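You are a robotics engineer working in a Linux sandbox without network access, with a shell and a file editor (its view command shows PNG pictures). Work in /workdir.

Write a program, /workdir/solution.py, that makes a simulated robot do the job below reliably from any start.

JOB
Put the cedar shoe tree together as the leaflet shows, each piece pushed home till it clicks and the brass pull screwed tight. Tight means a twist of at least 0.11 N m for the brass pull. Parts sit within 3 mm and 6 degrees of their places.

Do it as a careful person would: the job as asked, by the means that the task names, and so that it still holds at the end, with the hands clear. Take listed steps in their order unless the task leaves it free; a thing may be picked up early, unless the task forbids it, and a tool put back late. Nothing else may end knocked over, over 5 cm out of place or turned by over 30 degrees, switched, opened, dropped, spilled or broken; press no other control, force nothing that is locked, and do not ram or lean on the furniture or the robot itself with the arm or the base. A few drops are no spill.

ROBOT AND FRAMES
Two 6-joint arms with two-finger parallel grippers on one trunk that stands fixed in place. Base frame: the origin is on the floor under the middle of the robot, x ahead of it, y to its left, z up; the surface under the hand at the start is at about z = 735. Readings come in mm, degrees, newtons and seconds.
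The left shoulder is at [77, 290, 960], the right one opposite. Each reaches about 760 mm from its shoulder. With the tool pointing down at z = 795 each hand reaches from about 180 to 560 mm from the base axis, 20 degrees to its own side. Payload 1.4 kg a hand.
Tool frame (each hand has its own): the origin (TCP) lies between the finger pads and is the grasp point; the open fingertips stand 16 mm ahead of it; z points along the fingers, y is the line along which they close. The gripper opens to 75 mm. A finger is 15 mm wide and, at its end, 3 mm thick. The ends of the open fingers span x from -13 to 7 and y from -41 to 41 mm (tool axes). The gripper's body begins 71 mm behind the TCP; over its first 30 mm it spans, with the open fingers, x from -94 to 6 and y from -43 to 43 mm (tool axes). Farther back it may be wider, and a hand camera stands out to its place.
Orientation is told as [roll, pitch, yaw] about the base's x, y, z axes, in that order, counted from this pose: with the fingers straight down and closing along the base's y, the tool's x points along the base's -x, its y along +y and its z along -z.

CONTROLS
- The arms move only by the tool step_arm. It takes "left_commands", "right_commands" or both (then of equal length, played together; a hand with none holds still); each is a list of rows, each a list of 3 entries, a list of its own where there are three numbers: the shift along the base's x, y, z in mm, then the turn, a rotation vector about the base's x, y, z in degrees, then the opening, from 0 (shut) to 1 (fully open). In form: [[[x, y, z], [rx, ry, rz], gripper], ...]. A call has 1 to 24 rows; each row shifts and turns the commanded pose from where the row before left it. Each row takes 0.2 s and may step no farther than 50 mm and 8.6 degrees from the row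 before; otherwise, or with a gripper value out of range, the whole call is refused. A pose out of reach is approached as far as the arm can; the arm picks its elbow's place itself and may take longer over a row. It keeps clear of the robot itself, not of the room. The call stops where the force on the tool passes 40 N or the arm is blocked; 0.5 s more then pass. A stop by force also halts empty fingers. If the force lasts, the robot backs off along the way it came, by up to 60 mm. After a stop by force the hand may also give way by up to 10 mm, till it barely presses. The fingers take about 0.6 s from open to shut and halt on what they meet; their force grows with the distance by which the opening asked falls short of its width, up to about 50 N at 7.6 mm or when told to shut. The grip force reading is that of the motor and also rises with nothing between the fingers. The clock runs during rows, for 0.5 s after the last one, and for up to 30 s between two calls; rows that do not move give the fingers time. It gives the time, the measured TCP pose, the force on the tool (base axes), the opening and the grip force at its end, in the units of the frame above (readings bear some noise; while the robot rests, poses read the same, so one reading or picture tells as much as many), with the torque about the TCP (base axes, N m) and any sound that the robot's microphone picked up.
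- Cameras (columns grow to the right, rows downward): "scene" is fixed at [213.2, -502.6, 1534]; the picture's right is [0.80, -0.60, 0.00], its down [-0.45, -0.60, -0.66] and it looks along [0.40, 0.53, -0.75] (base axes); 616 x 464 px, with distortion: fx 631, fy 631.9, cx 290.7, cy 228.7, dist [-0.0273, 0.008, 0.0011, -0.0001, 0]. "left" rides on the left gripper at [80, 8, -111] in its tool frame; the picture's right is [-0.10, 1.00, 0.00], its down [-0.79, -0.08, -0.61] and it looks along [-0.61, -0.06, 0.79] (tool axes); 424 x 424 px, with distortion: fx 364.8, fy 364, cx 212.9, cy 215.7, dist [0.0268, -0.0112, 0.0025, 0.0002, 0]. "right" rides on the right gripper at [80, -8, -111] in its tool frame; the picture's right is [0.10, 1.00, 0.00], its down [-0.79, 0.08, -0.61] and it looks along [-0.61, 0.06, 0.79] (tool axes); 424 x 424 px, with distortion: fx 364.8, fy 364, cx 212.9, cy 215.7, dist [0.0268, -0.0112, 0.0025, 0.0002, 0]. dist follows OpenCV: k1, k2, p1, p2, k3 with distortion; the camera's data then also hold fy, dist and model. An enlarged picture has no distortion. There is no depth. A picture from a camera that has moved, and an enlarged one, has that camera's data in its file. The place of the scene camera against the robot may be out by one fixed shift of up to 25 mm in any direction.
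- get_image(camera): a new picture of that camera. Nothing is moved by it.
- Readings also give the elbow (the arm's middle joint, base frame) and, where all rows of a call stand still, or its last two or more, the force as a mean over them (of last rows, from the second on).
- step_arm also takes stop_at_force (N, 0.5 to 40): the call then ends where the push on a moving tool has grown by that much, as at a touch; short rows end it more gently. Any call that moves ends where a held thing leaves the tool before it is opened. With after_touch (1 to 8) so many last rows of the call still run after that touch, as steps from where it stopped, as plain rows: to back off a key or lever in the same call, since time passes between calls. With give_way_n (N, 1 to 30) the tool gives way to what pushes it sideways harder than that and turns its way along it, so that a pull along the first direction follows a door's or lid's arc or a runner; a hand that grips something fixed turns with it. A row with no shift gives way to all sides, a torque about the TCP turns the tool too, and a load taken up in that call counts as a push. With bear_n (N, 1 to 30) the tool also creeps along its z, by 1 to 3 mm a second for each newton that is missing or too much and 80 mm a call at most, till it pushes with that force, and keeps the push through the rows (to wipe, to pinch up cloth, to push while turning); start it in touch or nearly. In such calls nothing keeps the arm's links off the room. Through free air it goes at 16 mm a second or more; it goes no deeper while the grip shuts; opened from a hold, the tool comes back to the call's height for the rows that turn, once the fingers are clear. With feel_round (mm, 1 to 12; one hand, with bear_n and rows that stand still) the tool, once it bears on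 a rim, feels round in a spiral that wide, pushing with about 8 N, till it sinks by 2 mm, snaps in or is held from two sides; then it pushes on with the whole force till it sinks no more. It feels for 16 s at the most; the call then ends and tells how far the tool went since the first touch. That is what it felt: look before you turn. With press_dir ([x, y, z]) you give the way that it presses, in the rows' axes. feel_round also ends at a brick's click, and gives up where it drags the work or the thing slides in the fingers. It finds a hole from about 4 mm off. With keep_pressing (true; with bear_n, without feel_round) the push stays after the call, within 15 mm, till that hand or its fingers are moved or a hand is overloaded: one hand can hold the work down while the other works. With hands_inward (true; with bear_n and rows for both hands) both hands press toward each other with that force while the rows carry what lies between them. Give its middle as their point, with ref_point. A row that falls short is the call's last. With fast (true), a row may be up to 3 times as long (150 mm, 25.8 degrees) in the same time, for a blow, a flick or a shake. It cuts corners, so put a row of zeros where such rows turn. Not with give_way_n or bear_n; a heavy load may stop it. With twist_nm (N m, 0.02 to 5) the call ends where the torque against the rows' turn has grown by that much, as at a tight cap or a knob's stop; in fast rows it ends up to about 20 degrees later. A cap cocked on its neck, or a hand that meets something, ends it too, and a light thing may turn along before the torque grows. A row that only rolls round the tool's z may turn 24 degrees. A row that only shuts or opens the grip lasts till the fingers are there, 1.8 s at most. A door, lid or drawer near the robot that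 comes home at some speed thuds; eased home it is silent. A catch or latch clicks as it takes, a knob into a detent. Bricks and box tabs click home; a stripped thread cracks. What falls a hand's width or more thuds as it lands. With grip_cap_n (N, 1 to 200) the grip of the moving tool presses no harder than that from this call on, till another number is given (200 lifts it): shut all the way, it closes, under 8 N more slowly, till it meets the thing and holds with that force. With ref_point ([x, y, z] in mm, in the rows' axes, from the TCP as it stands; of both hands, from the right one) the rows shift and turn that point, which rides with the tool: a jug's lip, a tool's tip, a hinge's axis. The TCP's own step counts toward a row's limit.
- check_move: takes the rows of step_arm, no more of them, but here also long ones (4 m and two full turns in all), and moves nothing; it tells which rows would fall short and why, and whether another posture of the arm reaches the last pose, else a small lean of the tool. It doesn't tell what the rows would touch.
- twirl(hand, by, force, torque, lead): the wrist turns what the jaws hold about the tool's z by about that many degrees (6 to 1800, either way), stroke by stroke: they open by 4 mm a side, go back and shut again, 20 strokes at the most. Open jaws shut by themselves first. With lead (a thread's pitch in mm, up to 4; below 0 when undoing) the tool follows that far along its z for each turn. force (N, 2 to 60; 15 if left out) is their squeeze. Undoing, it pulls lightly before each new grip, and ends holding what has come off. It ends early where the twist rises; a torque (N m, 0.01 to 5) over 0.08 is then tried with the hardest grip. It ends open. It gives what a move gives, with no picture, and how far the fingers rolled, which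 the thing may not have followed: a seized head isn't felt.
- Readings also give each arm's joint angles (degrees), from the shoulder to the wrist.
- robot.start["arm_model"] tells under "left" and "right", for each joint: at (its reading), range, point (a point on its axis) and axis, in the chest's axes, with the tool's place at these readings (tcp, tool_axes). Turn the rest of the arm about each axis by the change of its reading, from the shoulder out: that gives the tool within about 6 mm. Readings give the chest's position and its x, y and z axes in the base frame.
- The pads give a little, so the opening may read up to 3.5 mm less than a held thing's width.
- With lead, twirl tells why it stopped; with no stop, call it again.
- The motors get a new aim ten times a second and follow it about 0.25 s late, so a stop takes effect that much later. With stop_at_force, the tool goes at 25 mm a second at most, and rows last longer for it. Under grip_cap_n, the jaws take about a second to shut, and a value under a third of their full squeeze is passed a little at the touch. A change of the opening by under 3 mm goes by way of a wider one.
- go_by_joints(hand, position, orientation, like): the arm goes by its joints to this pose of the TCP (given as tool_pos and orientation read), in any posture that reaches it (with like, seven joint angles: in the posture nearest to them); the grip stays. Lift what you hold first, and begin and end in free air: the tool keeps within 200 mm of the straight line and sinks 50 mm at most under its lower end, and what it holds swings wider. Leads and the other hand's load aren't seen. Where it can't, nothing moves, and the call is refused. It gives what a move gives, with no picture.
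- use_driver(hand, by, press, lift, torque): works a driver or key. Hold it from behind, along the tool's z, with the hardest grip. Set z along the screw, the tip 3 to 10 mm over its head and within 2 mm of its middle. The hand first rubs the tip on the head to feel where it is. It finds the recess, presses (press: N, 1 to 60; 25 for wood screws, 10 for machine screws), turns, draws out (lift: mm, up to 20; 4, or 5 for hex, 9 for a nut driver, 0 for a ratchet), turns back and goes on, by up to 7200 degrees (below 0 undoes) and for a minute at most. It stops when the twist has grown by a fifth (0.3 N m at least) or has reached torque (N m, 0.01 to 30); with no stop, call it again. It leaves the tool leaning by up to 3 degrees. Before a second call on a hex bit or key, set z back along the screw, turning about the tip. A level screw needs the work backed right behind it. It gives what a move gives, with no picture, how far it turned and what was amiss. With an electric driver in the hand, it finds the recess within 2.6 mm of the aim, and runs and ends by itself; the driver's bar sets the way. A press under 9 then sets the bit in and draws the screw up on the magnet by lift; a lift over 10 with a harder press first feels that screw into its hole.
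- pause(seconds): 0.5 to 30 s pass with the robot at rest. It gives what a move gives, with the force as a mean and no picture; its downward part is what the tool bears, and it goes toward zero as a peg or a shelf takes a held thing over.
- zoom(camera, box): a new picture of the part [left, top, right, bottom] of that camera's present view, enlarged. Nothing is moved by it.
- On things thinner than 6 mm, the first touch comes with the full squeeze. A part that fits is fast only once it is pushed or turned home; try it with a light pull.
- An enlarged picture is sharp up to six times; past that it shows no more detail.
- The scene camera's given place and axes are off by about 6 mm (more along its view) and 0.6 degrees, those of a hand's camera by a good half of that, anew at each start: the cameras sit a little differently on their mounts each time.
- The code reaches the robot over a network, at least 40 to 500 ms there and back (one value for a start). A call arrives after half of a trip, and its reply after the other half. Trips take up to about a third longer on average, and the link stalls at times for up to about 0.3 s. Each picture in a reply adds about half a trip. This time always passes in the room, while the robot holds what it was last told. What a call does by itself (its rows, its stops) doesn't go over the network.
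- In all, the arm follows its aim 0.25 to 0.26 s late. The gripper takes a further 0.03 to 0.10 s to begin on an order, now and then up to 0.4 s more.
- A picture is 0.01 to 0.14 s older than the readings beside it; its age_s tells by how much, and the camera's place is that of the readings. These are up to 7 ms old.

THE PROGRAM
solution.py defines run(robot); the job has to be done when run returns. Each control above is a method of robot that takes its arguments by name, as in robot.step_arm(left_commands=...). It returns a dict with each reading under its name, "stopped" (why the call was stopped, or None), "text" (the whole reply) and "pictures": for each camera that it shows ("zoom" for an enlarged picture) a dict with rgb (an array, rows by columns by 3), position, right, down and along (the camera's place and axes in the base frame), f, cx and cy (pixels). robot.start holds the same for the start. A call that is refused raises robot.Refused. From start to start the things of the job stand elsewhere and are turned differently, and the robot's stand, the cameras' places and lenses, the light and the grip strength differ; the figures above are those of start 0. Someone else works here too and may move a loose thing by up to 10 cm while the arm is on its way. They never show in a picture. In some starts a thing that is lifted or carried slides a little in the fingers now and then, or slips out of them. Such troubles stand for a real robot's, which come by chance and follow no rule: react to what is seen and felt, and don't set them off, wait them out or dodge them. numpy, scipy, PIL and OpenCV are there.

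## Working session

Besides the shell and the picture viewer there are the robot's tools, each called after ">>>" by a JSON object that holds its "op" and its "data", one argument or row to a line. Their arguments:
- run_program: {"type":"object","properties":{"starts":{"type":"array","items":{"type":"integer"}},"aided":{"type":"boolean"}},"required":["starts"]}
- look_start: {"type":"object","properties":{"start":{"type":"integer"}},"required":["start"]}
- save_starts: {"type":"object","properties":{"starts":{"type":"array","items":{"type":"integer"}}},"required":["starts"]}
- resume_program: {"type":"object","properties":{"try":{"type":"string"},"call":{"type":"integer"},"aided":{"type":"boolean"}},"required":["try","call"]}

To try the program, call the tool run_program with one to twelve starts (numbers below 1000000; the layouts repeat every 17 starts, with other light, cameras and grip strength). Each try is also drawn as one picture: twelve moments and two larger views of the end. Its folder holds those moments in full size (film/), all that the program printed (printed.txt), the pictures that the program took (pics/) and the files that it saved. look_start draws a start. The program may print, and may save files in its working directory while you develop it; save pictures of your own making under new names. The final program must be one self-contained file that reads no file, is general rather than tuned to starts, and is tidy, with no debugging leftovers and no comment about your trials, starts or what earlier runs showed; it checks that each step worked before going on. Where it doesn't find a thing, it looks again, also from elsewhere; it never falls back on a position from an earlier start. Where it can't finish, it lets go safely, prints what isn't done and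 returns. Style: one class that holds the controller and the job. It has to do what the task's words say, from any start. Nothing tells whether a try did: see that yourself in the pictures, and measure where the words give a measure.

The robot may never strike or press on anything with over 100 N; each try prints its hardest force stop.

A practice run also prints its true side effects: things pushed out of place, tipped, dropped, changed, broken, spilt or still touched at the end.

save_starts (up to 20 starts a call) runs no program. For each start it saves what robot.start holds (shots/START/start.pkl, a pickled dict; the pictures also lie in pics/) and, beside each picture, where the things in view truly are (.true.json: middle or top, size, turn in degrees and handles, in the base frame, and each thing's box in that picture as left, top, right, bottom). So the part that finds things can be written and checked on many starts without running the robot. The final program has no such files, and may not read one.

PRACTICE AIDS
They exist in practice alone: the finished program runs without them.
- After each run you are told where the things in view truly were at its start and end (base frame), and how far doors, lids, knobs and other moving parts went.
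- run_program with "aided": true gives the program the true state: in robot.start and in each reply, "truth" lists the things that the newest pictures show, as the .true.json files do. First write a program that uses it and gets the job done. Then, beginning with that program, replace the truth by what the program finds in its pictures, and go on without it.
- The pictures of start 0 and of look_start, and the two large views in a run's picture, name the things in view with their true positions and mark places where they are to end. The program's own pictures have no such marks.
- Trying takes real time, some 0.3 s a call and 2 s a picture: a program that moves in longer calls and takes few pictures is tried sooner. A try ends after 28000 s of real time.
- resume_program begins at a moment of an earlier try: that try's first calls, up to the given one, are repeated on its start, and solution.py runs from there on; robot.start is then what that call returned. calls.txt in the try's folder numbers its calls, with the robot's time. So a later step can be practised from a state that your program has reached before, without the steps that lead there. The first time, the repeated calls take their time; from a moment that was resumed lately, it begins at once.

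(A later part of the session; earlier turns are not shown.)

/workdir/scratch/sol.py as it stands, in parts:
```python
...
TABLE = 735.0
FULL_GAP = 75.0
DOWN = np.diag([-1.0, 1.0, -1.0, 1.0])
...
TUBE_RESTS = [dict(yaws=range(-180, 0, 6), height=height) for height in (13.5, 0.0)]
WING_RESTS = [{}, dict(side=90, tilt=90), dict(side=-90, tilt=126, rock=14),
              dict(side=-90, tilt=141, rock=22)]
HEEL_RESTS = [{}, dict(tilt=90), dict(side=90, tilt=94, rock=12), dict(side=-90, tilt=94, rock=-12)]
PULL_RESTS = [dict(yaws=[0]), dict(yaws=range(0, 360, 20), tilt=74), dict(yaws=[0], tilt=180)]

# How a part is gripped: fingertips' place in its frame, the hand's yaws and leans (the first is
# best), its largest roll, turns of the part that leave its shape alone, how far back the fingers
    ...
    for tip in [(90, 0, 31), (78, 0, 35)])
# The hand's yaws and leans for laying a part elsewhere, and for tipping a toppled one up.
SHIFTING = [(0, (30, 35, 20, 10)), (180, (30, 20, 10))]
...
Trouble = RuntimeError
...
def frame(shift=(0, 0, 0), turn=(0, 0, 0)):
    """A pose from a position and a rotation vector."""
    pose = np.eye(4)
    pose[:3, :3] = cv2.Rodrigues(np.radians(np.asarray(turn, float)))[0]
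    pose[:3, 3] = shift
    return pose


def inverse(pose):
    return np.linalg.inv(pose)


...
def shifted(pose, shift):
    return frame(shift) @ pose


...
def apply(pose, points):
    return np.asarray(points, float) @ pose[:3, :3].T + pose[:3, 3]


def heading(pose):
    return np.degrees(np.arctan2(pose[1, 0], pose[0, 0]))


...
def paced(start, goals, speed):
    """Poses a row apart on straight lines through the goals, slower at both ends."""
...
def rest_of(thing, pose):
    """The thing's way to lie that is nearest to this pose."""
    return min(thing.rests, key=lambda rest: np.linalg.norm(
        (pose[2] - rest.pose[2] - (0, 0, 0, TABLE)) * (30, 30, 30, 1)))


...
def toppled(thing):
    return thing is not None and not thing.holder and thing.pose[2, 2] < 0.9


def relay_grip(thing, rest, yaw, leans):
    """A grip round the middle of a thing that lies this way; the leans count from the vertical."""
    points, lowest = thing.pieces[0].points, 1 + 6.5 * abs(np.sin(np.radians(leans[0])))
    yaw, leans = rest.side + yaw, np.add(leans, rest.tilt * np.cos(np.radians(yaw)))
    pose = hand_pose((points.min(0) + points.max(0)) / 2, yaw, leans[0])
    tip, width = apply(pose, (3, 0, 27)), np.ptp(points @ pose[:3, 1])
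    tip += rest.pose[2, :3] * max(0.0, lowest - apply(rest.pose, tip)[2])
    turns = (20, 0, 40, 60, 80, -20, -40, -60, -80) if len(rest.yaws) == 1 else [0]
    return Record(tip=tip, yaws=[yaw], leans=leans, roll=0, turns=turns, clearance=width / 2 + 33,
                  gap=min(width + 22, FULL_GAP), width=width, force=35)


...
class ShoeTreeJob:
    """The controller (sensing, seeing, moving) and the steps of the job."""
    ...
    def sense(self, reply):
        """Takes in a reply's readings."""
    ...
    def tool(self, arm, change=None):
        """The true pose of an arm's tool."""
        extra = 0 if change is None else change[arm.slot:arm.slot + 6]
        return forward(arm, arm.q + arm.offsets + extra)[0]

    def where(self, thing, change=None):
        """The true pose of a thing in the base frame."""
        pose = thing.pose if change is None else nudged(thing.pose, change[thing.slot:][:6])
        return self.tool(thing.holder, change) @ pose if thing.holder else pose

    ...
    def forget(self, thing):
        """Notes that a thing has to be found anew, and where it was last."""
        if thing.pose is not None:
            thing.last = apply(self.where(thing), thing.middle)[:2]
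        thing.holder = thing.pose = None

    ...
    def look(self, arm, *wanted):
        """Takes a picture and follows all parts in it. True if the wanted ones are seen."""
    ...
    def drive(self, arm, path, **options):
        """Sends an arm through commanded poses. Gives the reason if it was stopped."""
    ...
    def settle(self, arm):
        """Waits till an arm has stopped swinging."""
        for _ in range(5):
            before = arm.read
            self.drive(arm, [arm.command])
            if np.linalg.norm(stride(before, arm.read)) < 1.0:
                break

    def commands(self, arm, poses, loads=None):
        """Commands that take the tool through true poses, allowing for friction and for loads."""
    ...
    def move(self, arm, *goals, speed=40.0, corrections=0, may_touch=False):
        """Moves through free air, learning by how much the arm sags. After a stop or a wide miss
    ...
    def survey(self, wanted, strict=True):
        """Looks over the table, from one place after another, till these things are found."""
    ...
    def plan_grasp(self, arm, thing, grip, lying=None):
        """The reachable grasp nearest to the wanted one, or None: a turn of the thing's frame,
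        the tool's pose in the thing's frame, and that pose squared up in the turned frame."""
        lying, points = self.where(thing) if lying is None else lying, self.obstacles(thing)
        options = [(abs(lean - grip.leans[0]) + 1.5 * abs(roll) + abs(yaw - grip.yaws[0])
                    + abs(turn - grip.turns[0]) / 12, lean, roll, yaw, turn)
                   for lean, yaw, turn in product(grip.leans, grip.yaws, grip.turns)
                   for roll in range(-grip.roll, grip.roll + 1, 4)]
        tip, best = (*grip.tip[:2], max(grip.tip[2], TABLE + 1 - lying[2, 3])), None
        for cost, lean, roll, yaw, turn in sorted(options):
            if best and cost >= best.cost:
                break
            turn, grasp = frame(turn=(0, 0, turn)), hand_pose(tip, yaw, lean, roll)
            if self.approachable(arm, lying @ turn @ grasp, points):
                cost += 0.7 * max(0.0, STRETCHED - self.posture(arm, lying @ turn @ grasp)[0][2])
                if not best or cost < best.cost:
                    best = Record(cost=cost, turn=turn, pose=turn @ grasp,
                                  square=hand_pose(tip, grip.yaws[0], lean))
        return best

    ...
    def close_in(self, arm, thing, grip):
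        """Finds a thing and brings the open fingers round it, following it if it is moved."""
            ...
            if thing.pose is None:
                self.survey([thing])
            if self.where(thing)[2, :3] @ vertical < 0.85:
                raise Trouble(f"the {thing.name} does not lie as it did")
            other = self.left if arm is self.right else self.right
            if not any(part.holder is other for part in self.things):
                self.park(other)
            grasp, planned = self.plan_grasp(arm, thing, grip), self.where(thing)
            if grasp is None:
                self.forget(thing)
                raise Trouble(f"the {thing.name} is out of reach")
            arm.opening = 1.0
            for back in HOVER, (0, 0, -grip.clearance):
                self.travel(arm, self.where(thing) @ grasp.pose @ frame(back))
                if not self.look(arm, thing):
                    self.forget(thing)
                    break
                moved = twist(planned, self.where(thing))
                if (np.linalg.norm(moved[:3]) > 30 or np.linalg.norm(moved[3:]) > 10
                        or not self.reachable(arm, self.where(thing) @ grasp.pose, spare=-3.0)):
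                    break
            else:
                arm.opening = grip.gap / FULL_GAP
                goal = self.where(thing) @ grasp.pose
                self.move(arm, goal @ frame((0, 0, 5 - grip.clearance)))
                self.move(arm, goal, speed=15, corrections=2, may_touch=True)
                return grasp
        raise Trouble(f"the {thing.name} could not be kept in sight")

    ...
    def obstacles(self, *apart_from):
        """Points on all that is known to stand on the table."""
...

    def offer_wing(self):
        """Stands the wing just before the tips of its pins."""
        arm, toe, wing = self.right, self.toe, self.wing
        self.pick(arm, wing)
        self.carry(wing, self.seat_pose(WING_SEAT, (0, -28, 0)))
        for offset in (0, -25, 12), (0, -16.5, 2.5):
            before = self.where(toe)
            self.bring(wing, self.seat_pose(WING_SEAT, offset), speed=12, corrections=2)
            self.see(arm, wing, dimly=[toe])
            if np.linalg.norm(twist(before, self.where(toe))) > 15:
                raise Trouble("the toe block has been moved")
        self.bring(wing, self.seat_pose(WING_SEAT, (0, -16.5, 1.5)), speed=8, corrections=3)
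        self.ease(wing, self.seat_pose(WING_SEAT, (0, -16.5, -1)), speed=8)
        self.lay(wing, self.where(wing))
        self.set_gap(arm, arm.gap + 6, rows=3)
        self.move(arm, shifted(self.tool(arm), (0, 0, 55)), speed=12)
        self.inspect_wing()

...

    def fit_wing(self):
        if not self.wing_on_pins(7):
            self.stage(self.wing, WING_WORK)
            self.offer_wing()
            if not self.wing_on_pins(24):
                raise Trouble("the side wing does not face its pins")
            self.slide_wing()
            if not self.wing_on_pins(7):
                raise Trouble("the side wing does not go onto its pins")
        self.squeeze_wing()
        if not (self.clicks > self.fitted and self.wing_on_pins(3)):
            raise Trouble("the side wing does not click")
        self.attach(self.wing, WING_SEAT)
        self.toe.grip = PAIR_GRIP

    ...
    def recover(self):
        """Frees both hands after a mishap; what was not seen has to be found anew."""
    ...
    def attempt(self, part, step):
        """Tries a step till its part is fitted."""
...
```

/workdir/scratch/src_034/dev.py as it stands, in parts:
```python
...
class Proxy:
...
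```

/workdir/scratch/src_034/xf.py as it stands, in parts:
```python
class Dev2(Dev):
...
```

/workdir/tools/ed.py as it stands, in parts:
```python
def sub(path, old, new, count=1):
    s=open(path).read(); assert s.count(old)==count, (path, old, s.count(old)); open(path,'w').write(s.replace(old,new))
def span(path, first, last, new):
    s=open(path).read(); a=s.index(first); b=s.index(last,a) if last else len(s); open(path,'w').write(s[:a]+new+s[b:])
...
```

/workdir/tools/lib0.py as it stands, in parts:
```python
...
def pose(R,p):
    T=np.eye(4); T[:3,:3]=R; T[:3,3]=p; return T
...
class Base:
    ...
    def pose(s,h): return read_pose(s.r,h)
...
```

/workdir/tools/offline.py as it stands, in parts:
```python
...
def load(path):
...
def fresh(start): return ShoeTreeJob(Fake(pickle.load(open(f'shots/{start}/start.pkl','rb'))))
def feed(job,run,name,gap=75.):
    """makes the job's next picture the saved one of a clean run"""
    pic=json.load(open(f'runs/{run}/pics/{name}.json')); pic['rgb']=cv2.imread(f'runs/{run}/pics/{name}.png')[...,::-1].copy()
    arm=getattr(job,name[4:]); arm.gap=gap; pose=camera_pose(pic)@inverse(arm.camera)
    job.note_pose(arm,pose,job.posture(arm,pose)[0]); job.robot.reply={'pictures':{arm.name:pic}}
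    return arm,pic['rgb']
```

View /workdir/scratch/a.png

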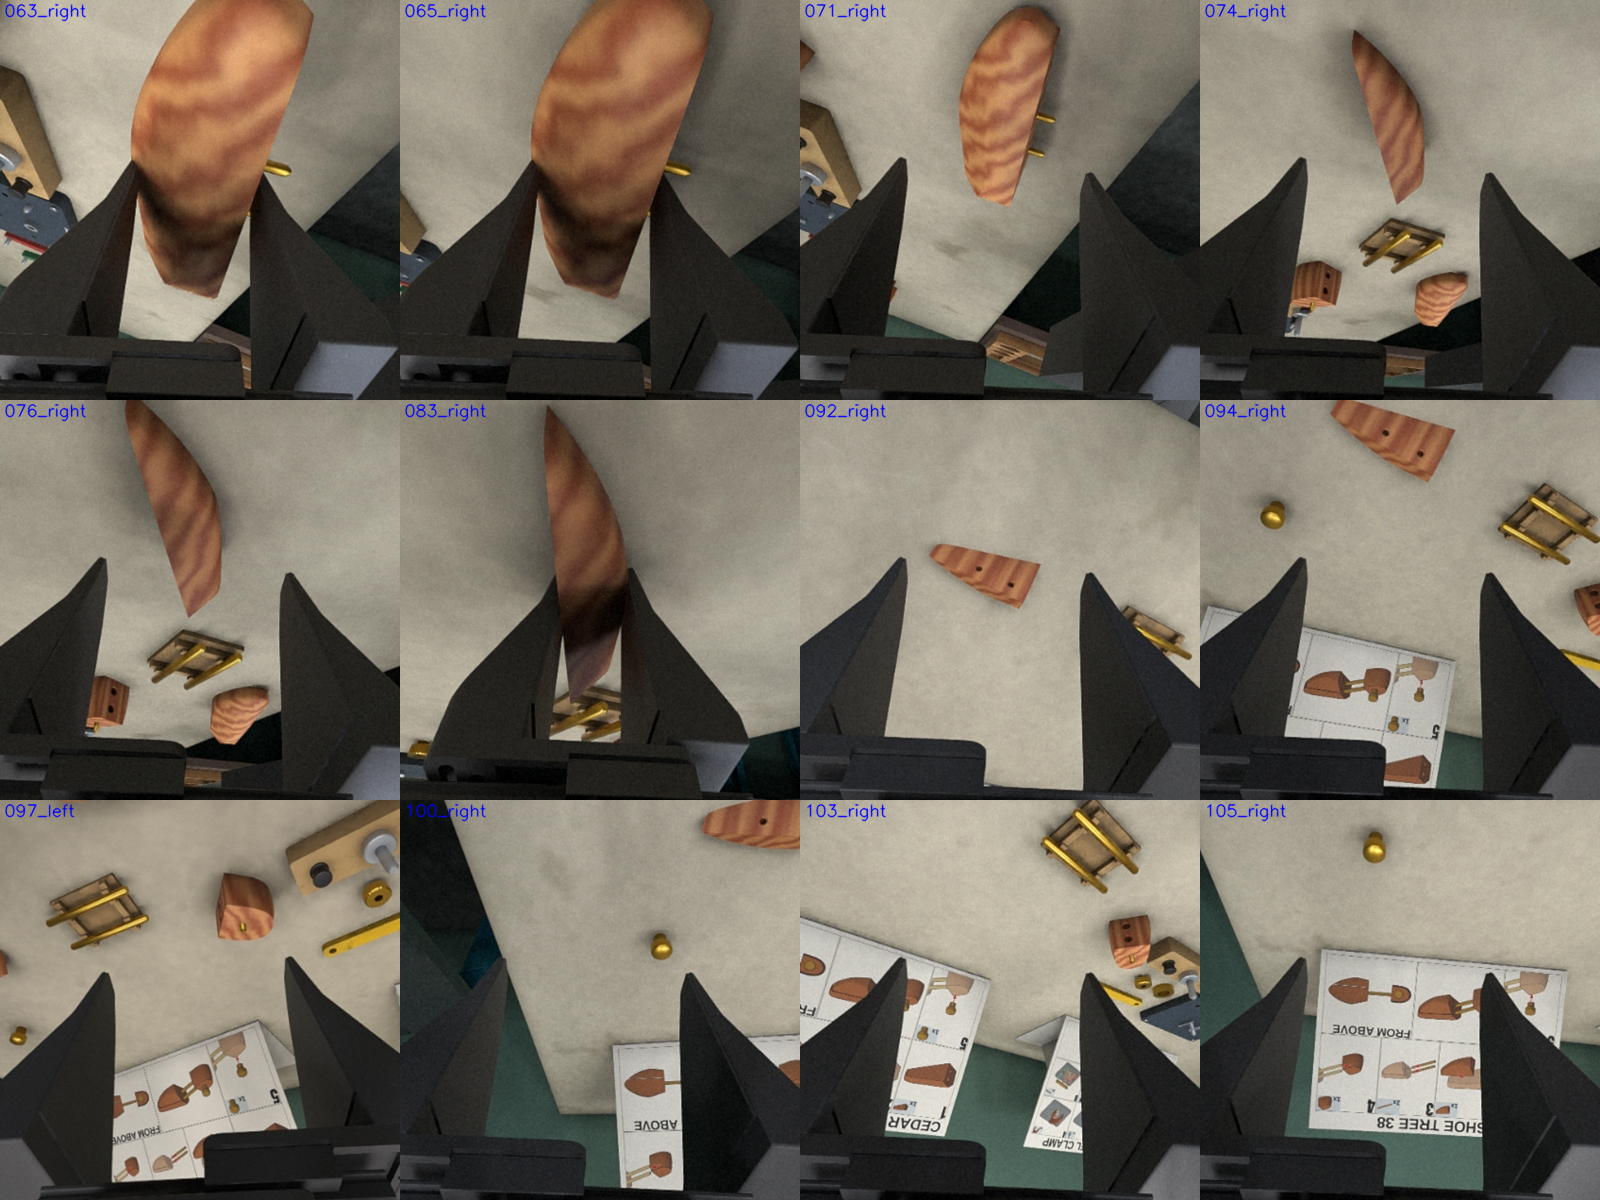

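```bash
cd /workdir && cat > scratch/e1.py <<'E'
import sys; sys.path.insert(0,'tools')
from ed import *
sub(H,'''WING_RESTS = [{}, dict(side=90, tilt=90), dict(side=-90, tilt=126, rock=14),
              dict(side=-90, tilt=141, rock=22)]
''','''WING_RESTS = [{}, dict(side=90, tilt=90), dict(side=-90, tilt=139, rock=19)]
''')
span(H,'# How a part is gripped','# The hand\'s yaws and leans for laying','''# How a part is gripped: fingertips' place in its frame (or in a base frame within that), the
# hand's yaws and leans (the first is best), its largest roll, turns that make no difference to the
# grip, how far back the fingers clear the part, their gap round it, its width, the squeeze.
Grip = partial(Record, base=np.eye(4), yaws=[0], leans=[0], roll=0, turns=[0], width=0)
TOE_GRIP = Grip(tip=(37, 11.5, 6), yaws=(180, 174, 186), leans=(22, 16, 10), roll=24, clearance=55,
                gap=75, width=51, force=40)
PAIR_GRIP = Grip(tip=(5, -5, 6), yaws=[180], leans=(20, 14, 26), roll=4, clearance=60, gap=75,
                 width=68, force=40)
WING_GRIP = Grip(tip=(36, -28.5, 5), yaws=(180, 174, 168, 162, 186, 192), leans=(20, 15, 10),
                 roll=20, clearance=55, gap=58, width=24, force=35)
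TUBE_GRIP = Grip(tip=(-8, 0, -8), yaws=(0, 6, -6), leans=(20, 16), roll=24, turns=(0, 180),
                 clearance=40, gap=30, width=8, force=45)
HEEL_GRIP = Grip(tip=(-20, 0, 12), yaws=(0, 6, -6, 12, -12), leans=(16, 12, 8), roll=20,
                 clearance=60, gap=72, width=52, force=40)
SCREW_GRIP = Grip(tip=(0, 0, 8), turns=(-30, -60, 0, -90), clearance=45, gap=46, width=24, force=35)
# The parted fingertips, just above the toe's front, before they hold it down. For the long work
# of screwing they are set farther from its nose, since it creeps out from under them.
STEADY_GRIP, LASTING_GRIP = (
    Grip(tip=tip, yaws=(180, 170, 190), leans=(38, 34), clearance=50, gap=26, width=26)
    for tip in [(90, 0, 31), (78, 0, 35)])
# The way and the height of the wing's upper edge as it rolls from its back onto its foot.
ROLLING = np.array([(0, 0, 28), (24, 0, 25), (36, 0, 22.5), (43, 0, 18), (48, 0, 11), (53, 0, 8)])
''')
sub(P,'''    return Record(tip=tip, yaws=[yaw], leans=leans, roll=0, turns=turns, clearance=width / 2 + 33,
                  gap=min(width + 22, FULL_GAP), width=width, force=35)
''','''    return Grip(tip=tip, yaws=[yaw], leans=leans, turns=turns, clearance=width / 2 + 33,
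                gap=min(width + 22, FULL_GAP), width=width, force=35)


def rolling_grip(rest):
    """The shut fingertips just above the upper edge of a toppled wing; x is the way it rolls."""
    edge = apply(rest.pose, (37, -40.7 if rest.side > 0 else -16, 0))
    base = inverse(rest.pose) @ frame(edge * [1, 1, 0], (0, 0, -rest.side)) @ frame((-2.5, 0, 0))
    return Grip(base=base, tip=(0, 0, edge[2] + 6), leans=(10, 20, 0, 30), clearance=50, gap=0,
                turns=(90, 70, 110, 45, 0, -45, -70, -90, -110))


def widest_gap(pose, points):
    """How far the fingers can open at this tool pose without touching one of these points."""
    x, y, z = apply(inverse(pose), points).T
    beside = (x > -35) & (x < 15) & (z > -30) & (z < 22)
    return 2 * (np.abs(y[beside]).min(initial=FULL_GAP) - 6)
''')
sub(J,'''        tip, best = (*grip.tip[:2], max(grip.tip[2], TABLE + 1 - lying[2, 3])), None
''','''        tip, best = (*grip.tip[:2], max(grip.tip[2], TABLE + 1 - (lying @ grip.base)[2, 3])), None
''')
sub(J,'''turn, grasp = frame(turn=(0, 0, turn)), hand_pose''','''turn, grasp = grip.base @ frame(turn=(0, 0, turn)), hand_pose''')
sub(J,'''                arm.opening = grip.gap / FULL_GAP
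                goal = self.where(thing) @ grasp.pose
''','''                goal = self.where(thing) @ grasp.pose
                gap = max(widest_gap(goal, self.obstacles(thing)), grip.width + 11)
                arm.opening = min(grip.gap, gap) / FULL_GAP
''')
sub(J,'''            if grasp is None:
                self.forget(thing)
''','''            if grasp is None:
                if not count:
                    self.forget(thing)
''')
sub(J,'''        for _ in range(5):
            if thing.pose is None:
''','''        for count in range(5):
            if thing.pose is None:
''')
sub(S,'''    def offer_wing(self):
''','''    def roll_wing(self):
        """Rolls the toppled wing onto its foot, with the shut fingertips on its upper edge."""
        wing, rest = self.wing, rest_of(self.wing, self.wing.pose)
        grip, track = rolling_grip(rest), ROLLING[int(rest.side > 0):]
        arm = self.right if self.plan_grasp(self.right, wing, grip) else self.left
        grasp = self.close_in(arm, wing, grip)
        shifts = (track - (track[0, 0], 0, grip.tip[2])) @ (wing.pose @ grip.base)[:3, :3].T
        poses = paced(self.tool(arm), [shifted(wing.pose @ grasp.pose, s) for s in shifts], 2.5)
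        loads = [(np.array([0, 0, -2.0]), pose[:3, 3]) for pose in poses]
        self.drive(arm, self.commands(arm, poses, loads))
        clear = shifted(self.tool(arm), shifts[-1] - shifts[-2] + (0, 0, 6))
        self.move(arm, clear, shifted(clear, 2 * (shifts[-1] - shifts[-2]) + (0, 0, 70)), speed=12)
        self.forget(wing)
        self.survey([wing])
        if toppled(wing):
            raise Trouble("the side wing has not come to stand")

    def offer_wing(self):
''')
sub(S,'''    def fit_wing(self):
''','''    def fit_wing(self):
        if toppled(self.wing):
            self.roll_wing()
''')
E
python3 scratch/e1.py && cat > src/xr.py <<'E'
def boot(robot, path=None):
    START = int(open('/workdir/scratch/which').read())
    st = pickle.load(open(f'/workdir/shots/{START}/start.pkl', 'rb')); now = robot.start
    robot.start = st; job = Dev(Proxy(robot, 0)); job.robot.last = now
    job.sense(now)
    for a in job.arms: a.command, a.astray, a.opening = a.read, True, 1.0
    return job
LIMIT=1400
def experiment(j):
    j.__class__ = Dev2; j.mishaps = 0
    j.recover(); j.wing.last = np.array([450., -250.])
    j.survey(j.things, strict=False)
    j.attempt(j.wing, j.fit_wing); j.recover()
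E
sed -i 's/    robot.start = st; job = Dev(Proxy(robot, 0)); job.robot.last = now/    p = Proxy(robot, 0); p.start = st; job = Dev(p)/' src/xr.py
cat >> src/xf.py <<'E'
def _roll(s):
    s.say('ROLL', s.wing.pose[:3, 3], (-s.wing.pose[2, :3]).round(2).tolist()); ShoeTreeJob.roll_wing(s)
Dev2.roll_wing = _roll
E
cat > scratch/t69.py <<'E'
import sys; sys.path.insert(0,'tools')
from offline import *
for st,first,names in ((108,['004_right','006_left'],['060_right','063_right']),(109,['004_right','011_right'],['092_right','094_right'])):
    run=f'034_start{st}'; j=fresh(st)
    for n in first:
        if os.path.exists(f'runs/{run}/pics/{n}.png'): arm,rgb=feed(j,run,n); j.look(arm,*j.things)
    j.forget(j.toe); j.forget(j.wing); j.wing.last=np.zeros(2)
    for n in names:
        arm,rgb=feed(j,run,n); ok=j.look(arm,j.wing); print(st,n,ok)
    w=j.wing; rest=rest_of(w,w.pose); g=rolling_grip(rest); print(w.pose[:3,3],(-w.pose[2,:3]).round(2).tolist(),'base',(w.pose@g.base)[:3],g.tip)
    for a in j.arms:
        p=j.plan_grasp(a,w,g); print(a.name,p and (p.cost,(w.pose@p.pose)[:3,3],heading(w.pose@p.pose@DOWN)))
E
python3 scratch/t69.py; awk 'length>100' scratch/sol.py
```

```text
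108 060_right True
108 063_right True
[ 457.6 -124.   718.2] [-0.02, 1.0, -0.01] base [[  -0.9    0.5   -0.   476.5]
 [  -0.5   -0.9    0.  -155.4]
 [  -0.     0.     1.   735.1]] (0, 0, np.float64(30.70000000000001))
left (np.float64(28.766020041074643), array([ 469.9, -149.1,  779.5]), np.float64(-42.61388133359231))
right (0.0, array([ 474.5, -152. ,  781.5]), np.float64(-62.77077088186529))
109 092_right True
109 094_right True
[ 369.2 -164.3  782.9] [0.2, -0.65, 0.74] base [[   1.     0.3    0.   376.9]
 [  -0.3    1.     0.  -198.5]
 [  -0.    -0.     1.   735. ]] (0, 0, np.float64(36.273841708800575))
left (31.25, array([ 374.6, -190.8,  785.1]), np.float64(-59.74584032172734))
right (0.0, array([ 377.8, -200.5,  787. ]), np.float64(73.91191675783998))
```

```bash
cd /workdir && python3 - <<'E'
s=open('src/xr.py').read()
s=s.replace("START = int(open('/workdir/scratch/which').read())","START = 108 if robot.start['t'] < 100 else 109")
s=s.replace("j.wing.last = np.array([450., -250.])","j.wing.last = np.array([450., -170.])")
open('src/xr.py','w').write(s)
E
tools/build.sh src/dev.py src/xf.py src/xr.py
```

```text
(no output)
```

>>> {"op": "resume_program", "data": {
  "try": "034_start108",
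  "call": 45
}}

```text
start 108: the program ran to its end; ended at 329 s after 107 calls; force stops 0; side effects: none; picture: runs/036_start108/film.png
truly, at the start (base frame, mm): cedar toe block middle [499.0, -49.0, 761.0], turned -168.0 degrees; cedar side wing middle [484.0, -184.0, 759.0], turned -12.0 degrees; brass tube middle [361.0, 142.0, 753.0], turned 142.0 degrees; brass tube middle [392.0, 117.0, 753.0], turned 142.0 degrees; cedar heel block middle [517.0, 211.0, 760.0], turned 32.0 degrees; brass pull middle [580.0, 14.0, 749.0], turned 82.0 degrees; tube rest middle [377.0, 129.0, 744.0], turned -128.0 degrees; pivot pin middle [380.0, 328.0, 759.0], turned 180.0 degrees; last pin middle [380.0, 380.0, 773.0], turned 180.0 degrees; pin block middle [380.0, 380.0, 749.0], turned -90.0 degrees; pivot pin middle [380.0, 432.0, 759.0], turned 180.0 degrees; knurled nut middle [455.0, 375.0, 744.0], turned 180.0 degrees; tie bar middle [517.0, 375.0, 740.0], turned -88.0 degrees; height ring middle [455.0, 435.0, 741.0], turned 180.0 degrees
truly, at the end (base frame, mm): cedar toe block middle [319.0, -208.0, 761.0], turned -178.0 degrees; cedar side wing middle [489.0, -156.0, 748.0], turned 38.0 degrees; brass tube middle [361.0, 142.0, 753.0], turned 142.0 degrees; brass tube middle [392.0, 117.0, 753.0], turned 142.0 degrees; cedar heel block middle [517.0, 211.0, 760.0], turned 32.0 degrees; brass pull middle [580.0, 14.0, 749.0], turned 82.0 degrees; last pin middle [380.0, 380.0, 773.0], turned 180.0 degrees; pivot pin middle [380.0, 432.0, 759.0], turned 180.0 degrees; pin block middle [380.0, 380.0, 749.0], turned -90.0 degrees; height ring middle [455.0, 435.0, 741.0], turned 180.0 degrees; tie bar middle [517.0, 375.0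, 740.0], turned -88.0 degrees; tube rest middle [377.0, 129.0, 744.0], turned -128.0 degrees; clamp arm middle [448.0, 746.0, 748.0], turned -93.0 degrees
Trouble with the side wing: the side wing has not come to stand.
Trouble with the side wing: the side wing has not come to stand.
Trouble with the side wing: the side wing has not come to stand.
Trouble with the side wing: the side wing has not come to stand.
Trouble with the side wing: the side wing has not come to stand.
Trouble with the side wing: the side wing has not come to stand.
RuntimeError: the side wing has not come to stand
    if (s.robot.last['t'] > globals().get('LIMIT', 900) or s.mishaps > 6) and among(s.pull, s.things): raise V
ValueError: dev limit
[107] CHECKPOINT end t 328.9
```

>>> {"op": "resume_program", "data": {
  "try": "034_start109",
  "call": 70
}}

```text
start 109: the program ran to its end; ended at 342 s after 88 calls; force stops 4, the hardest at 40 N; side effects: none; picture: runs/037_start109/film.png
truly, at the start (base frame, mm): cedar toe block middle [599.0, -149.0, 761.0], turned -168.0 degrees; cedar side wing middle [504.0, -201.0, 759.0], turned -12.0 degrees; brass tube middle [398.0, -2.0, 753.0], turned 174.0 degrees; brass tube middle [437.0, -6.0, 753.0], turned 174.0 degrees; cedar heel block middle [488.0, 148.0, 760.0], turned -15.0 degrees; brass pull middle [532.0, -291.0, 749.0], turned -12.0 degrees; tube rest middle [418.0, -4.0, 744.0], turned -96.0 degrees; pivot pin middle [480.0, 228.0, 759.0], turned 180.0 degrees; last pin middle [480.0, 280.0, 773.0], turned 180.0 degrees; pin block middle [480.0, 280.0, 749.0], turned -90.0 degrees; pivot pin middle [480.0, 332.0, 759.0], turned 180.0 degrees; knurled nut middle [555.0, 275.0, 744.0], turned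 180.0 degrees
truly, at the end (base frame, mm): cedar toe block middle [306.0, 110.0, 761.0], turned -164.0 degrees; cedar side wing middle [597.0, -300.0, 734.0], turned 55.0 degrees; brass tube middle [398.0, -2.0, 753.0], turned 174.0 degrees; brass tube middle [437.0, -6.0, 753.0], turned 174.0 degrees; cedar heel block middle [488.0, 148.0, 760.0], turned -15.0 degrees; brass pull middle [535.0, -292.0, 749.0], turned -15.0 degrees; pivot pin middle [480.0, 332.0, 759.0], turned 180.0 degrees; last pin middle [480.0, 280.0, 773.0], turned 180.0 degrees; pin block middle [480.0, 280.0, 749.0], turned -90.0 degrees; pivot pin middle [480.0, 228.0, 759.0], turned 180.0 degrees; shoe tree leaflet middle [835.0, -140.0, 868.0], turned -86.0 degrees; height ring middle [555.0, 335.0, 741.0], turned 180.0 degrees; knurled nut middle [555.0, 275.0, 744.0], turned 180.0 degrees; tube rest middle [418.0, -4.0, 744.0], turned -96.0 degrees; tie bar middle [617.0, 275.0, 740.0], turned -88.0 degrees; clamp arm middle [548.0, 646.0, 748.0], turned -93.0 degrees
e side wing: the right arm was stopped (stopped in row 6 (right hand): the force on the tool pa
Trouble with the right hand: the right arm was stopped (stopped in row 3 (right hand): the force on the tool p
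Trouble with the right hand: the right arm was stopped (stopped in row 5 (right hand): the force on the tool p
Trouble with the side wing: the right arm was stopped (stopped in row 4 (right hand): the force on the tool pa
RuntimeError: the right arm was stopped (stopped in row 4 (right hand): the force on the tool passed its limit
    if (s.robot.last['t'] > globals().get('LIMIT', 900) or s.mishaps > 6) and among(s.pull, s.things): raise V
ValueError: dev limit
[88] CHECKPOINT end t 341.5
```

```bash
cd /workdir; cut -c1-220 runs/036_start108/log.txt | head -70; echo; cut -c1-260 runs/037_start109/log.txt | head -90
```

```text
[0] RECOVER
[1] move right to [ 331.6 -209.5  978. ] miss [ 0.  -0.5 -0.7 -0.2  0.4 -0. ]
[2] track right fingers: True q=[0.67, 0.67] shown=0.74 n=122 [-4.3  1.2  2.1  0.  -0.  -0.1] 
[2] detect right side wing: True (array([ 442.8, -135.6,  718.7]), -63) 
[2] detect right brass pull: True (array([575.3,  11.2, 735. ]), 0) 
[3] move right to [ 342.  -221.3  984.9] miss [-0.9  0.6  1.6  0.1 -0.2 -0. ]
[4] track right side wing: True q=[1.0] shown=0.99 n=115 [ 1.8  1.7  0.7 -0.1  0.5 -0.4] 
[4] track right brass pull: None q=[0.0] shown=0.00 n=0  
[4] detect right brass pull: False  
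[5] move left to [318.2 158.  986.8] miss [-1.3 -0.7  0.2 -0.   0.1 -0.1]
[6] track left fingers: True q=[0.88, 0.88] shown=0.66 n=109 [-0.3 -3.4  0.8  0.   0.   0.1] 
[6] track left side wing: None q=[0.0] shown=0.15 n=11  
[6] detect left side wing: False  
[6] detect left heel block: True (array([520.3, 185.4, 735. ]), -80) 
[6] detect left first tube: True (array([392.7, 117.4, 753. ]), -126) 
[6] detect left second tube: True (array([360.3, 141.3, 753. ]), -126) 
[6] track left brass pull: True q=[1.0] shown=1.00 n=32 [ 5.2  0.6 -0.7  0.   0.1  0.2] 
[7] move left to [283.6 390.  940.9] miss [ 0.5  0.7  0.4  0.2 -0.1 -0.1]
[8] move right to [ 342.3 -367.2  982.1] miss [-0.9 -0.9 -0.9 -0.   0.1 -0.2]
[9] track right side wing: True q=[1.0] shown=0.37 n=53 [ 0.4 -1.   2.3 -0.1 -0.   0.2] 
[9] track right heel block: None q=[0.0] shown=0.00 n=0  
[9] detect right heel block: False  
[9] track right first tube: None q=[0.0] shown=0.00 n=0  
[9] detect right first tube: False  
[9] track right second tube: None q=[0.0] shown=0.00 n=0  
[9] detect right second tube: False  
[9] track right brass pull: None q=[0.0] shown=0.00 n=0  
[9] detect right brass pull: False  
[10] move right to [ 340.  -167.9 1009. ] miss [-0.2 -0.7 -1.5 -0.   0.2 -0. ]
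[11] track right side wing: True q=[0.98] shown=1.00 n=130 [-2.8 -0.1  0.8 -0.1  0.1 -0.1] 
[11] track right heel block: True q=[1.0] shown=0.98 n=84 [ 0.3  5.6 -1.1 -0.1 -0.  -1.3] 
[11] track right first tube: True q=[0.95] shown=0.78 n=56 [-0.7 -0.4  0.2 -0.1 -0.2 -0. ] 
[11] track right second tube: None q=[0.0] shown=0.00 n=0  
[11] detect right second tube: False  
[11] track right brass pull: True q=[1.0] shown=1.00 n=31 [ 0.1 -0.5 -0.3  0.1  0.1  0.1] 
[12] move right to [ 369.9 -294.8 1009.6] miss [ 0.7  1.1  1.6 -0.1 -0.2 -0.3]
[13] track right side wing: True q=[0.97] shown=0.99 n=138 [ 0.7  0.1 -2.1 -0.  -0.   0.1] 
[13] track right heel block: None q=[0.0] shown=0.00 n=0  
[13] detect right heel block: False  
[13] track right first tube: None q=[0.0] shown=0.00 n=0  
[13] detect right first tube: False  
[13] track right second tube: None q=[0.0] shown=0.00 n=0  
[13] detect right second tube: False  
[13] track right brass pull: None q=[0.0] shown=0.00 n=0  
[13] detect right brass pull: False  
[14] move left to [ 352.3  214.  1000.3] miss [ 0.4  0.7  0.7 -0.  -0.   0. ]
[15] track left side wing: None q=[0.87] shown=0.20 n=16  
[15] detect left side wing: False  
[15] track left heel block: True q=[0.93] shown=1.00 n=122 [-1.7  1.5  0.1  0.2  0.1  0.1] 
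[15] track left first tube: True q=[1.0] shown=0.79 n=107 [-0.1 -0.3 -0.3  0.   0.1 -0.2] 
[15] track left second tube: None q=[0.0] shown=0.00 n=0  
[15] detect left second tube: False  
[15] track left brass pull: True q=[1.0] shown=1.00 n=33 [ 0.3 -0.  -0.5  0.1  0.   0.1] 
[16] move right to [ 288.  -138.2  971.8] miss [-0.5  0.9 -0.2  0.   0.   0. ]
[17] track right side wing: True q=[0.96] shown=0.86 n=108 [-0.5 -0.   1.3 -0.   0.1  0. ] 
[17] track right heel block: True q=[1.0] shown=0.39 n=33 [-0.5 -0.3  0.5  0.1  0.   0. ] 
[17] track right first tube: None q=[0.0] shown=0.00 n=0  
[17] detect right first tube: False  
[17] track right second tube: True q=[0.97] shown=0.40 n=26 [-0.3 -0.2  0.2 -0.  -0.  -0.1] 
[17] track right brass pull: True q=[0.98] shown=1.00 n=32 [-0.1 -0.1 -0.1  0.   0.  -0. ] 
[18] move right to [ 283.6 -390.   940.9] miss [-1.2  0.3 -0.9 -0.  -0.2  0.2]
[19] move left to [279.2 124.6 972.5] miss [ 1.3  0.4  1.2 -0.2 -0.4  0.1]
[20] track left side wing: None q=[0.88, 0.92] shown=0.97 n=69  
[20] detect left side wing: True (array([ 447. , -126.5,  720.6]), -63) 
[20] track left heel block: True q=[1.0] shown=0.33 n=45 [ 1.  -0.8 -1.3 -0.1 -0.2  0.2] 
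[20] track left first tube: True q=[1.0] shown=1.00 n=119 [ 0.6 -0.1  0.2  0.1  0.   0.1] 
[20] track left second tube: True q=[1.0] shown=1.00 n=130 [ 0.3 -0.2  0.3  0.   0.   0.1] 
[20] track left brass pull: True q=[1.0] shown=0.40 n=14 [ 0.1  0.1 -0.1 -0.   0.  -0. ] 
[21] move left to [283.6 390.  940.9] miss [ 0.4  0.1 -0.2 -0.   0.3 -0.1]
[22] move right to [ 314.4 -300.   954.4] miss [ 1.4  0.8  0.5  0.1 -0.1  0.2]

[0] RECOVER
[1] move right to [ 331.7 -209.4  977.9] miss [-2.  -1.   1.7  0.1 -0.5 -0.6]
[2] track right fingers: True q=[0.81, 0.81] shown=0.67 n=110 [-0.2 -1.9 -3.2  0.1 -0.  -0.1] 
[2] detect right side wing: True (array([ 405.1, -147.1,  783.2]), -87) 
[2] detect right first tube: True (array([401.8,  12.7, 753. ]), -92) 
[2] detect right second tube: True (array([443.8,  14. , 753. ]), -92) 
[3] move right to [ 342.2 -221.2  984.9] miss [-0.2 -1.7 -0.3 -0.4  0.4  0.4]
[4] track right side wing: True q=[1.0] shown=1.00 n=151 [ 5.4 -0.6 -2.8  0.2  0.1  0.2] 
[4] track right first tube: True q=[0.78, 0.91] shown=0.80 n=74 [ 1.8  0.7 -0.2  0.1  0.  -0.1] 
[4] track right second tube: True q=[0.82, 0.82] shown=1.00 n=86 [ 0.9  0.4  0.3  0.6  0.  -0.1] 
[5] move left to [318.3 158.  986.8] miss [ 1.3  0.6 -0.2  0.1  0.4  0.2]
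[6] track left fingers: True q=[0.87, 0.87] shown=0.67 n=110 [-0.7 -0.9 -2.3  0.1 -0.  -0. ] 
[6] track left side wing: False q=[0.0, 0.0] shown=1.00 n=83  
[6] detect left side wing: True (array([ 411.8, -149.5,  782.1]), -91) 
[6] detect left heel block: True (array([486. , 137.2, 735. ]), -129) 
[6] track left first tube: True q=[1.0] shown=1.00 n=93 [ 4.3  1.2 -0.2  0.  -0.  -0.2] 
[6] track left second tube: True q=[0.58, 1.0] shown=0.98 n=86 [ 4.3 -0.9  0.1  0.1 -0.  -0. ] 
[7] move left to [283.6 390.  940.9] miss [-1.3 -1.7 -0.7  0.3 -0.2 -0.1]
[8] move right to [ 342.5 -367.2  982. ] miss [ 2.8 -1.2  0.5 -0.1 -0.2  0.2]
[9] track right side wing: True q=[0.71, 1.0] shown=0.55 n=95 [20.7 -1.7 -1.1 -0.8  0.8  0.9] 
[9] track right heel block: None q=[0.0] shown=0.00 n=0  
[9] detect right heel block: False  
[9] track right first tube: None q=[0.0] shown=0.00 n=0  
[9] detect right first tube: False  
[9] track right second tube: None q=[0.0] shown=0.00 n=0  
[9] detect right second tube: False  
[10] move right to [ 340.2 -167.8 1008.9] miss [ 0.3 -0.9  0.9 -0.5  0.  -0.3]
[11] track right side wing: None q=[0.0] shown=0.00 n=0  
[11] detect right side wing: False  
[11] track right heel block: True q=[0.88, 0.9] shown=0.98 n=92 [ -5.5 -12.3   8.    0.3   1.2   1.2] 
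[11] track right first tube: True q=[0.89, 0.94] shown=1.00 n=95 [ 0.8 -2.  -0.3  0.1  0.3 -0.3] 
[11] track right second tube: True q=[0.99] shown=1.00 n=89 [ 0.3 -0.1  0.1 -0.   0.   0.2] 
[12] move right to [ 370.1 -294.7 1009.6] miss [ 0.7 -0.1 -0.3  0.1 -0.2 -0.1]
[13] track right side wing: None q=[0.0] shown=0.00 n=0  
[13] detect right side wing: False  
[13] track right heel block: None q=[0.0] shown=0.00 n=0  
[13] detect right heel block: False  
[13] track right first tube: None q=[0.0] shown=0.00 n=0  
[13] detect right first tube: False  
[13] track right second tube: None q=[0.0] shown=0.00 n=0  
[13] detect right second tube: False  
[13] detect right brass pull: True (array([ 522.7, -299.2,  735. ]), 0) 
[14] move left to [ 352.4  214.  1000.3] miss [-2.1  0.6  0.2  0.1 -0.  -0.1]
[15] track left side wing: None q=[0.0] shown=0.00 n=0  
[15] detect left side wing: False  
[15] track left heel block: True q=[1.0] shown=0.99 n=123 [-1.  -3.4 -0.8 -0.2  0.3  0.1] 
[15] track left first tube: True q=[1.0] shown=0.66 n=70 [ 0.5  0.7  0.1 -0.1 -0.   0.2] 
[15] track left second tube: True q=[0.98] shown=0.94 n=92 [ 0.3  0.1 -0.2 -0.   0.  -0.2] 
[15] track left brass pull: None q=[0.0] shown=0.00 n=0  
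[15] detect left brass pull: False  
[16] move right to [ 288.1 -138.1  971.7] miss [-1.   2.2  1.9  0.2 -0.3 -0.3]
[17] detect right toe block: True (array([286.5, 175.6, 735. ]), -87) 
[17] track right side wing: True q=[1.0] shown=0.99 n=173 [-9.1  0.5  3.8  0.7 -0.2 -0.5] 
[17] track right heel block: True q=[0.96] shown=1.00 n=89 [-0.6  3.6  0.5  0.1  0.1 -0.2] 
[17] track right first tube: True q=[0.99] shown=1.00 n=88 [ 0.9  0.1  0.3  0.1 -0.   0.2] 
[17] track right second tube: True q=[1.0] shown=1.00 n=85 [ 0.3  0.1  0.2  0.  -0.   0.1] 
[17] track right brass pull: None q=[0.0] shown=0.00 n=0  
[17] detect right brass pull: False  
[17] CHECKPOINT side_wing t 178.0
[17] ROLL [ 377.5 -167.4  781.4] [0.21, -0.66, 0.72]
[18] move left to [283.6 390.  940.9] miss [ 0.2  1.9 -2.7  0.1 -0.2 -0.1]
[19] move right to [ 377.8 -243.1  874.7] miss [-0.6 -0.5  1.3  0.2 -0.6 -0.2]
[20] track right side wing: True q=[1.0] shown=1.00 n=198 [ 2.   3.2  0.4  1.5 -0.2 -0.5] 
[20] track right first tube: True q=[0.96] shown=1.00 n=65 [ 0.5 -1.3  0.7 -0.  -0.2 -0.1] 
[20] track right second tube: True q=[0.99] shown=1.00 n=65 [ 0.  -0.3  0.1  0.  -0.1 -0.2] 
[21] move right to [ 382.6 -211.4  833.7] miss [ 0.9 -1.3 -1.7  0.   0.2 -0. ]
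[22] track right side wing: True q=[1.0] shown=0.84 n=189 [-1.2  1.3  0.9  0.3  0.1 -0.2] 
[22] track right first tube: True q=[0.94] shown=1.00 n=69 [-0.1  0.  -0.1 -0.  -0.   0. ] 
[23] move right to [ 382.5 -210.7  828.6] miss [-1.7 -1.5 -0.1 -0.1  0.   0. ]
[24] move right to [ 384.1 -202.6  784.4] miss [-3.2 -3.  -1.3 -0.1  0.2  0.3]
[25] move right to [ 384.1 -202.6  784.4] miss [ 1.3  0.3  0.6  0.  -0.1 -0.2]
[26] move right to [ 384.1 -202.6  784.4] miss [-0.1  1.1 -0.2  0.  -0.2  0.2]
[29] move right to [ 441.2 -218.9  839.9] miss [ 1.7  0.6  0.9  0.3 -0.2 -0.4]
[30] move right to [ 320.5 -232.3  963.4] miss [0.3 0.9 1.2 0.1 0.2 0.3]
[31] detect right side wing: True (array([ 403.7, -174.1,  782.8]), -95) 
[31] track right first tube: True q=[0.86] shown=0.90 n=83 [ 0.8  2.6 -0.3  0.3 -0.1  0. ] 
[31] track right second tube: True q=[0.99] shown=0.84 n=74 [ 0.1  0.2 -0.7 -0.  -0.1  0. ] 
Trouble with the side wing: the side wing has not come to stand.
[31] RECOVER
[32] move right to [ 283.6 -390.   940.9] miss [-1.   0.1 -0.1 -0.1  0.2  0. ]
[32] ROLL [ 401.5 -172.9  783. ] [0.21, -0.64, 0.74]
[33] move right to [ 396.3 -248.2  876.5] miss [ 0.5  3.   0.6  0.3 -0.3 -0. ]
[34] track right side wing: True q=[1.0] shown=1.00 n=199 [-0.3 -0.   0.3  0.6 -0.3 -1. ] 
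[34] track right first tube: True q=[0.96] shown=1.00 n=65 [ 0.8 -1.   1.7 -0.  -0.1 -0. ] 
[34] track right second tube: True q=[0.93] shown=1.00 n=65 [-0.  -0.2  0.1  0.1 -0.1 -0.1] 
[35] move right to [ 406.4 -217.9  834. ] miss [-1.5 -1.6 -1.1 -0.1  0.2  0.2]
[36] track right side wing: True q=[1.0] shown=0.84 n=190 [ 0.4  0.   1.1  0.1 -0.2 -0.2] 
[36] track right first tube: True q=[0.87] shown=1.00 n=70 [ 0.  -0.   0.3  0.   0.   0. ] 
[36] track right second tube: True q=[0.89] shown=1.00 n=69 [-0.1 -0.   0.1  0.1 -0.  -0. ] 
[37] move right to [ 406.4 -217.4  828.7] miss [-0.8 -0.  -0.7 -0.2  0.3  0. ]
```

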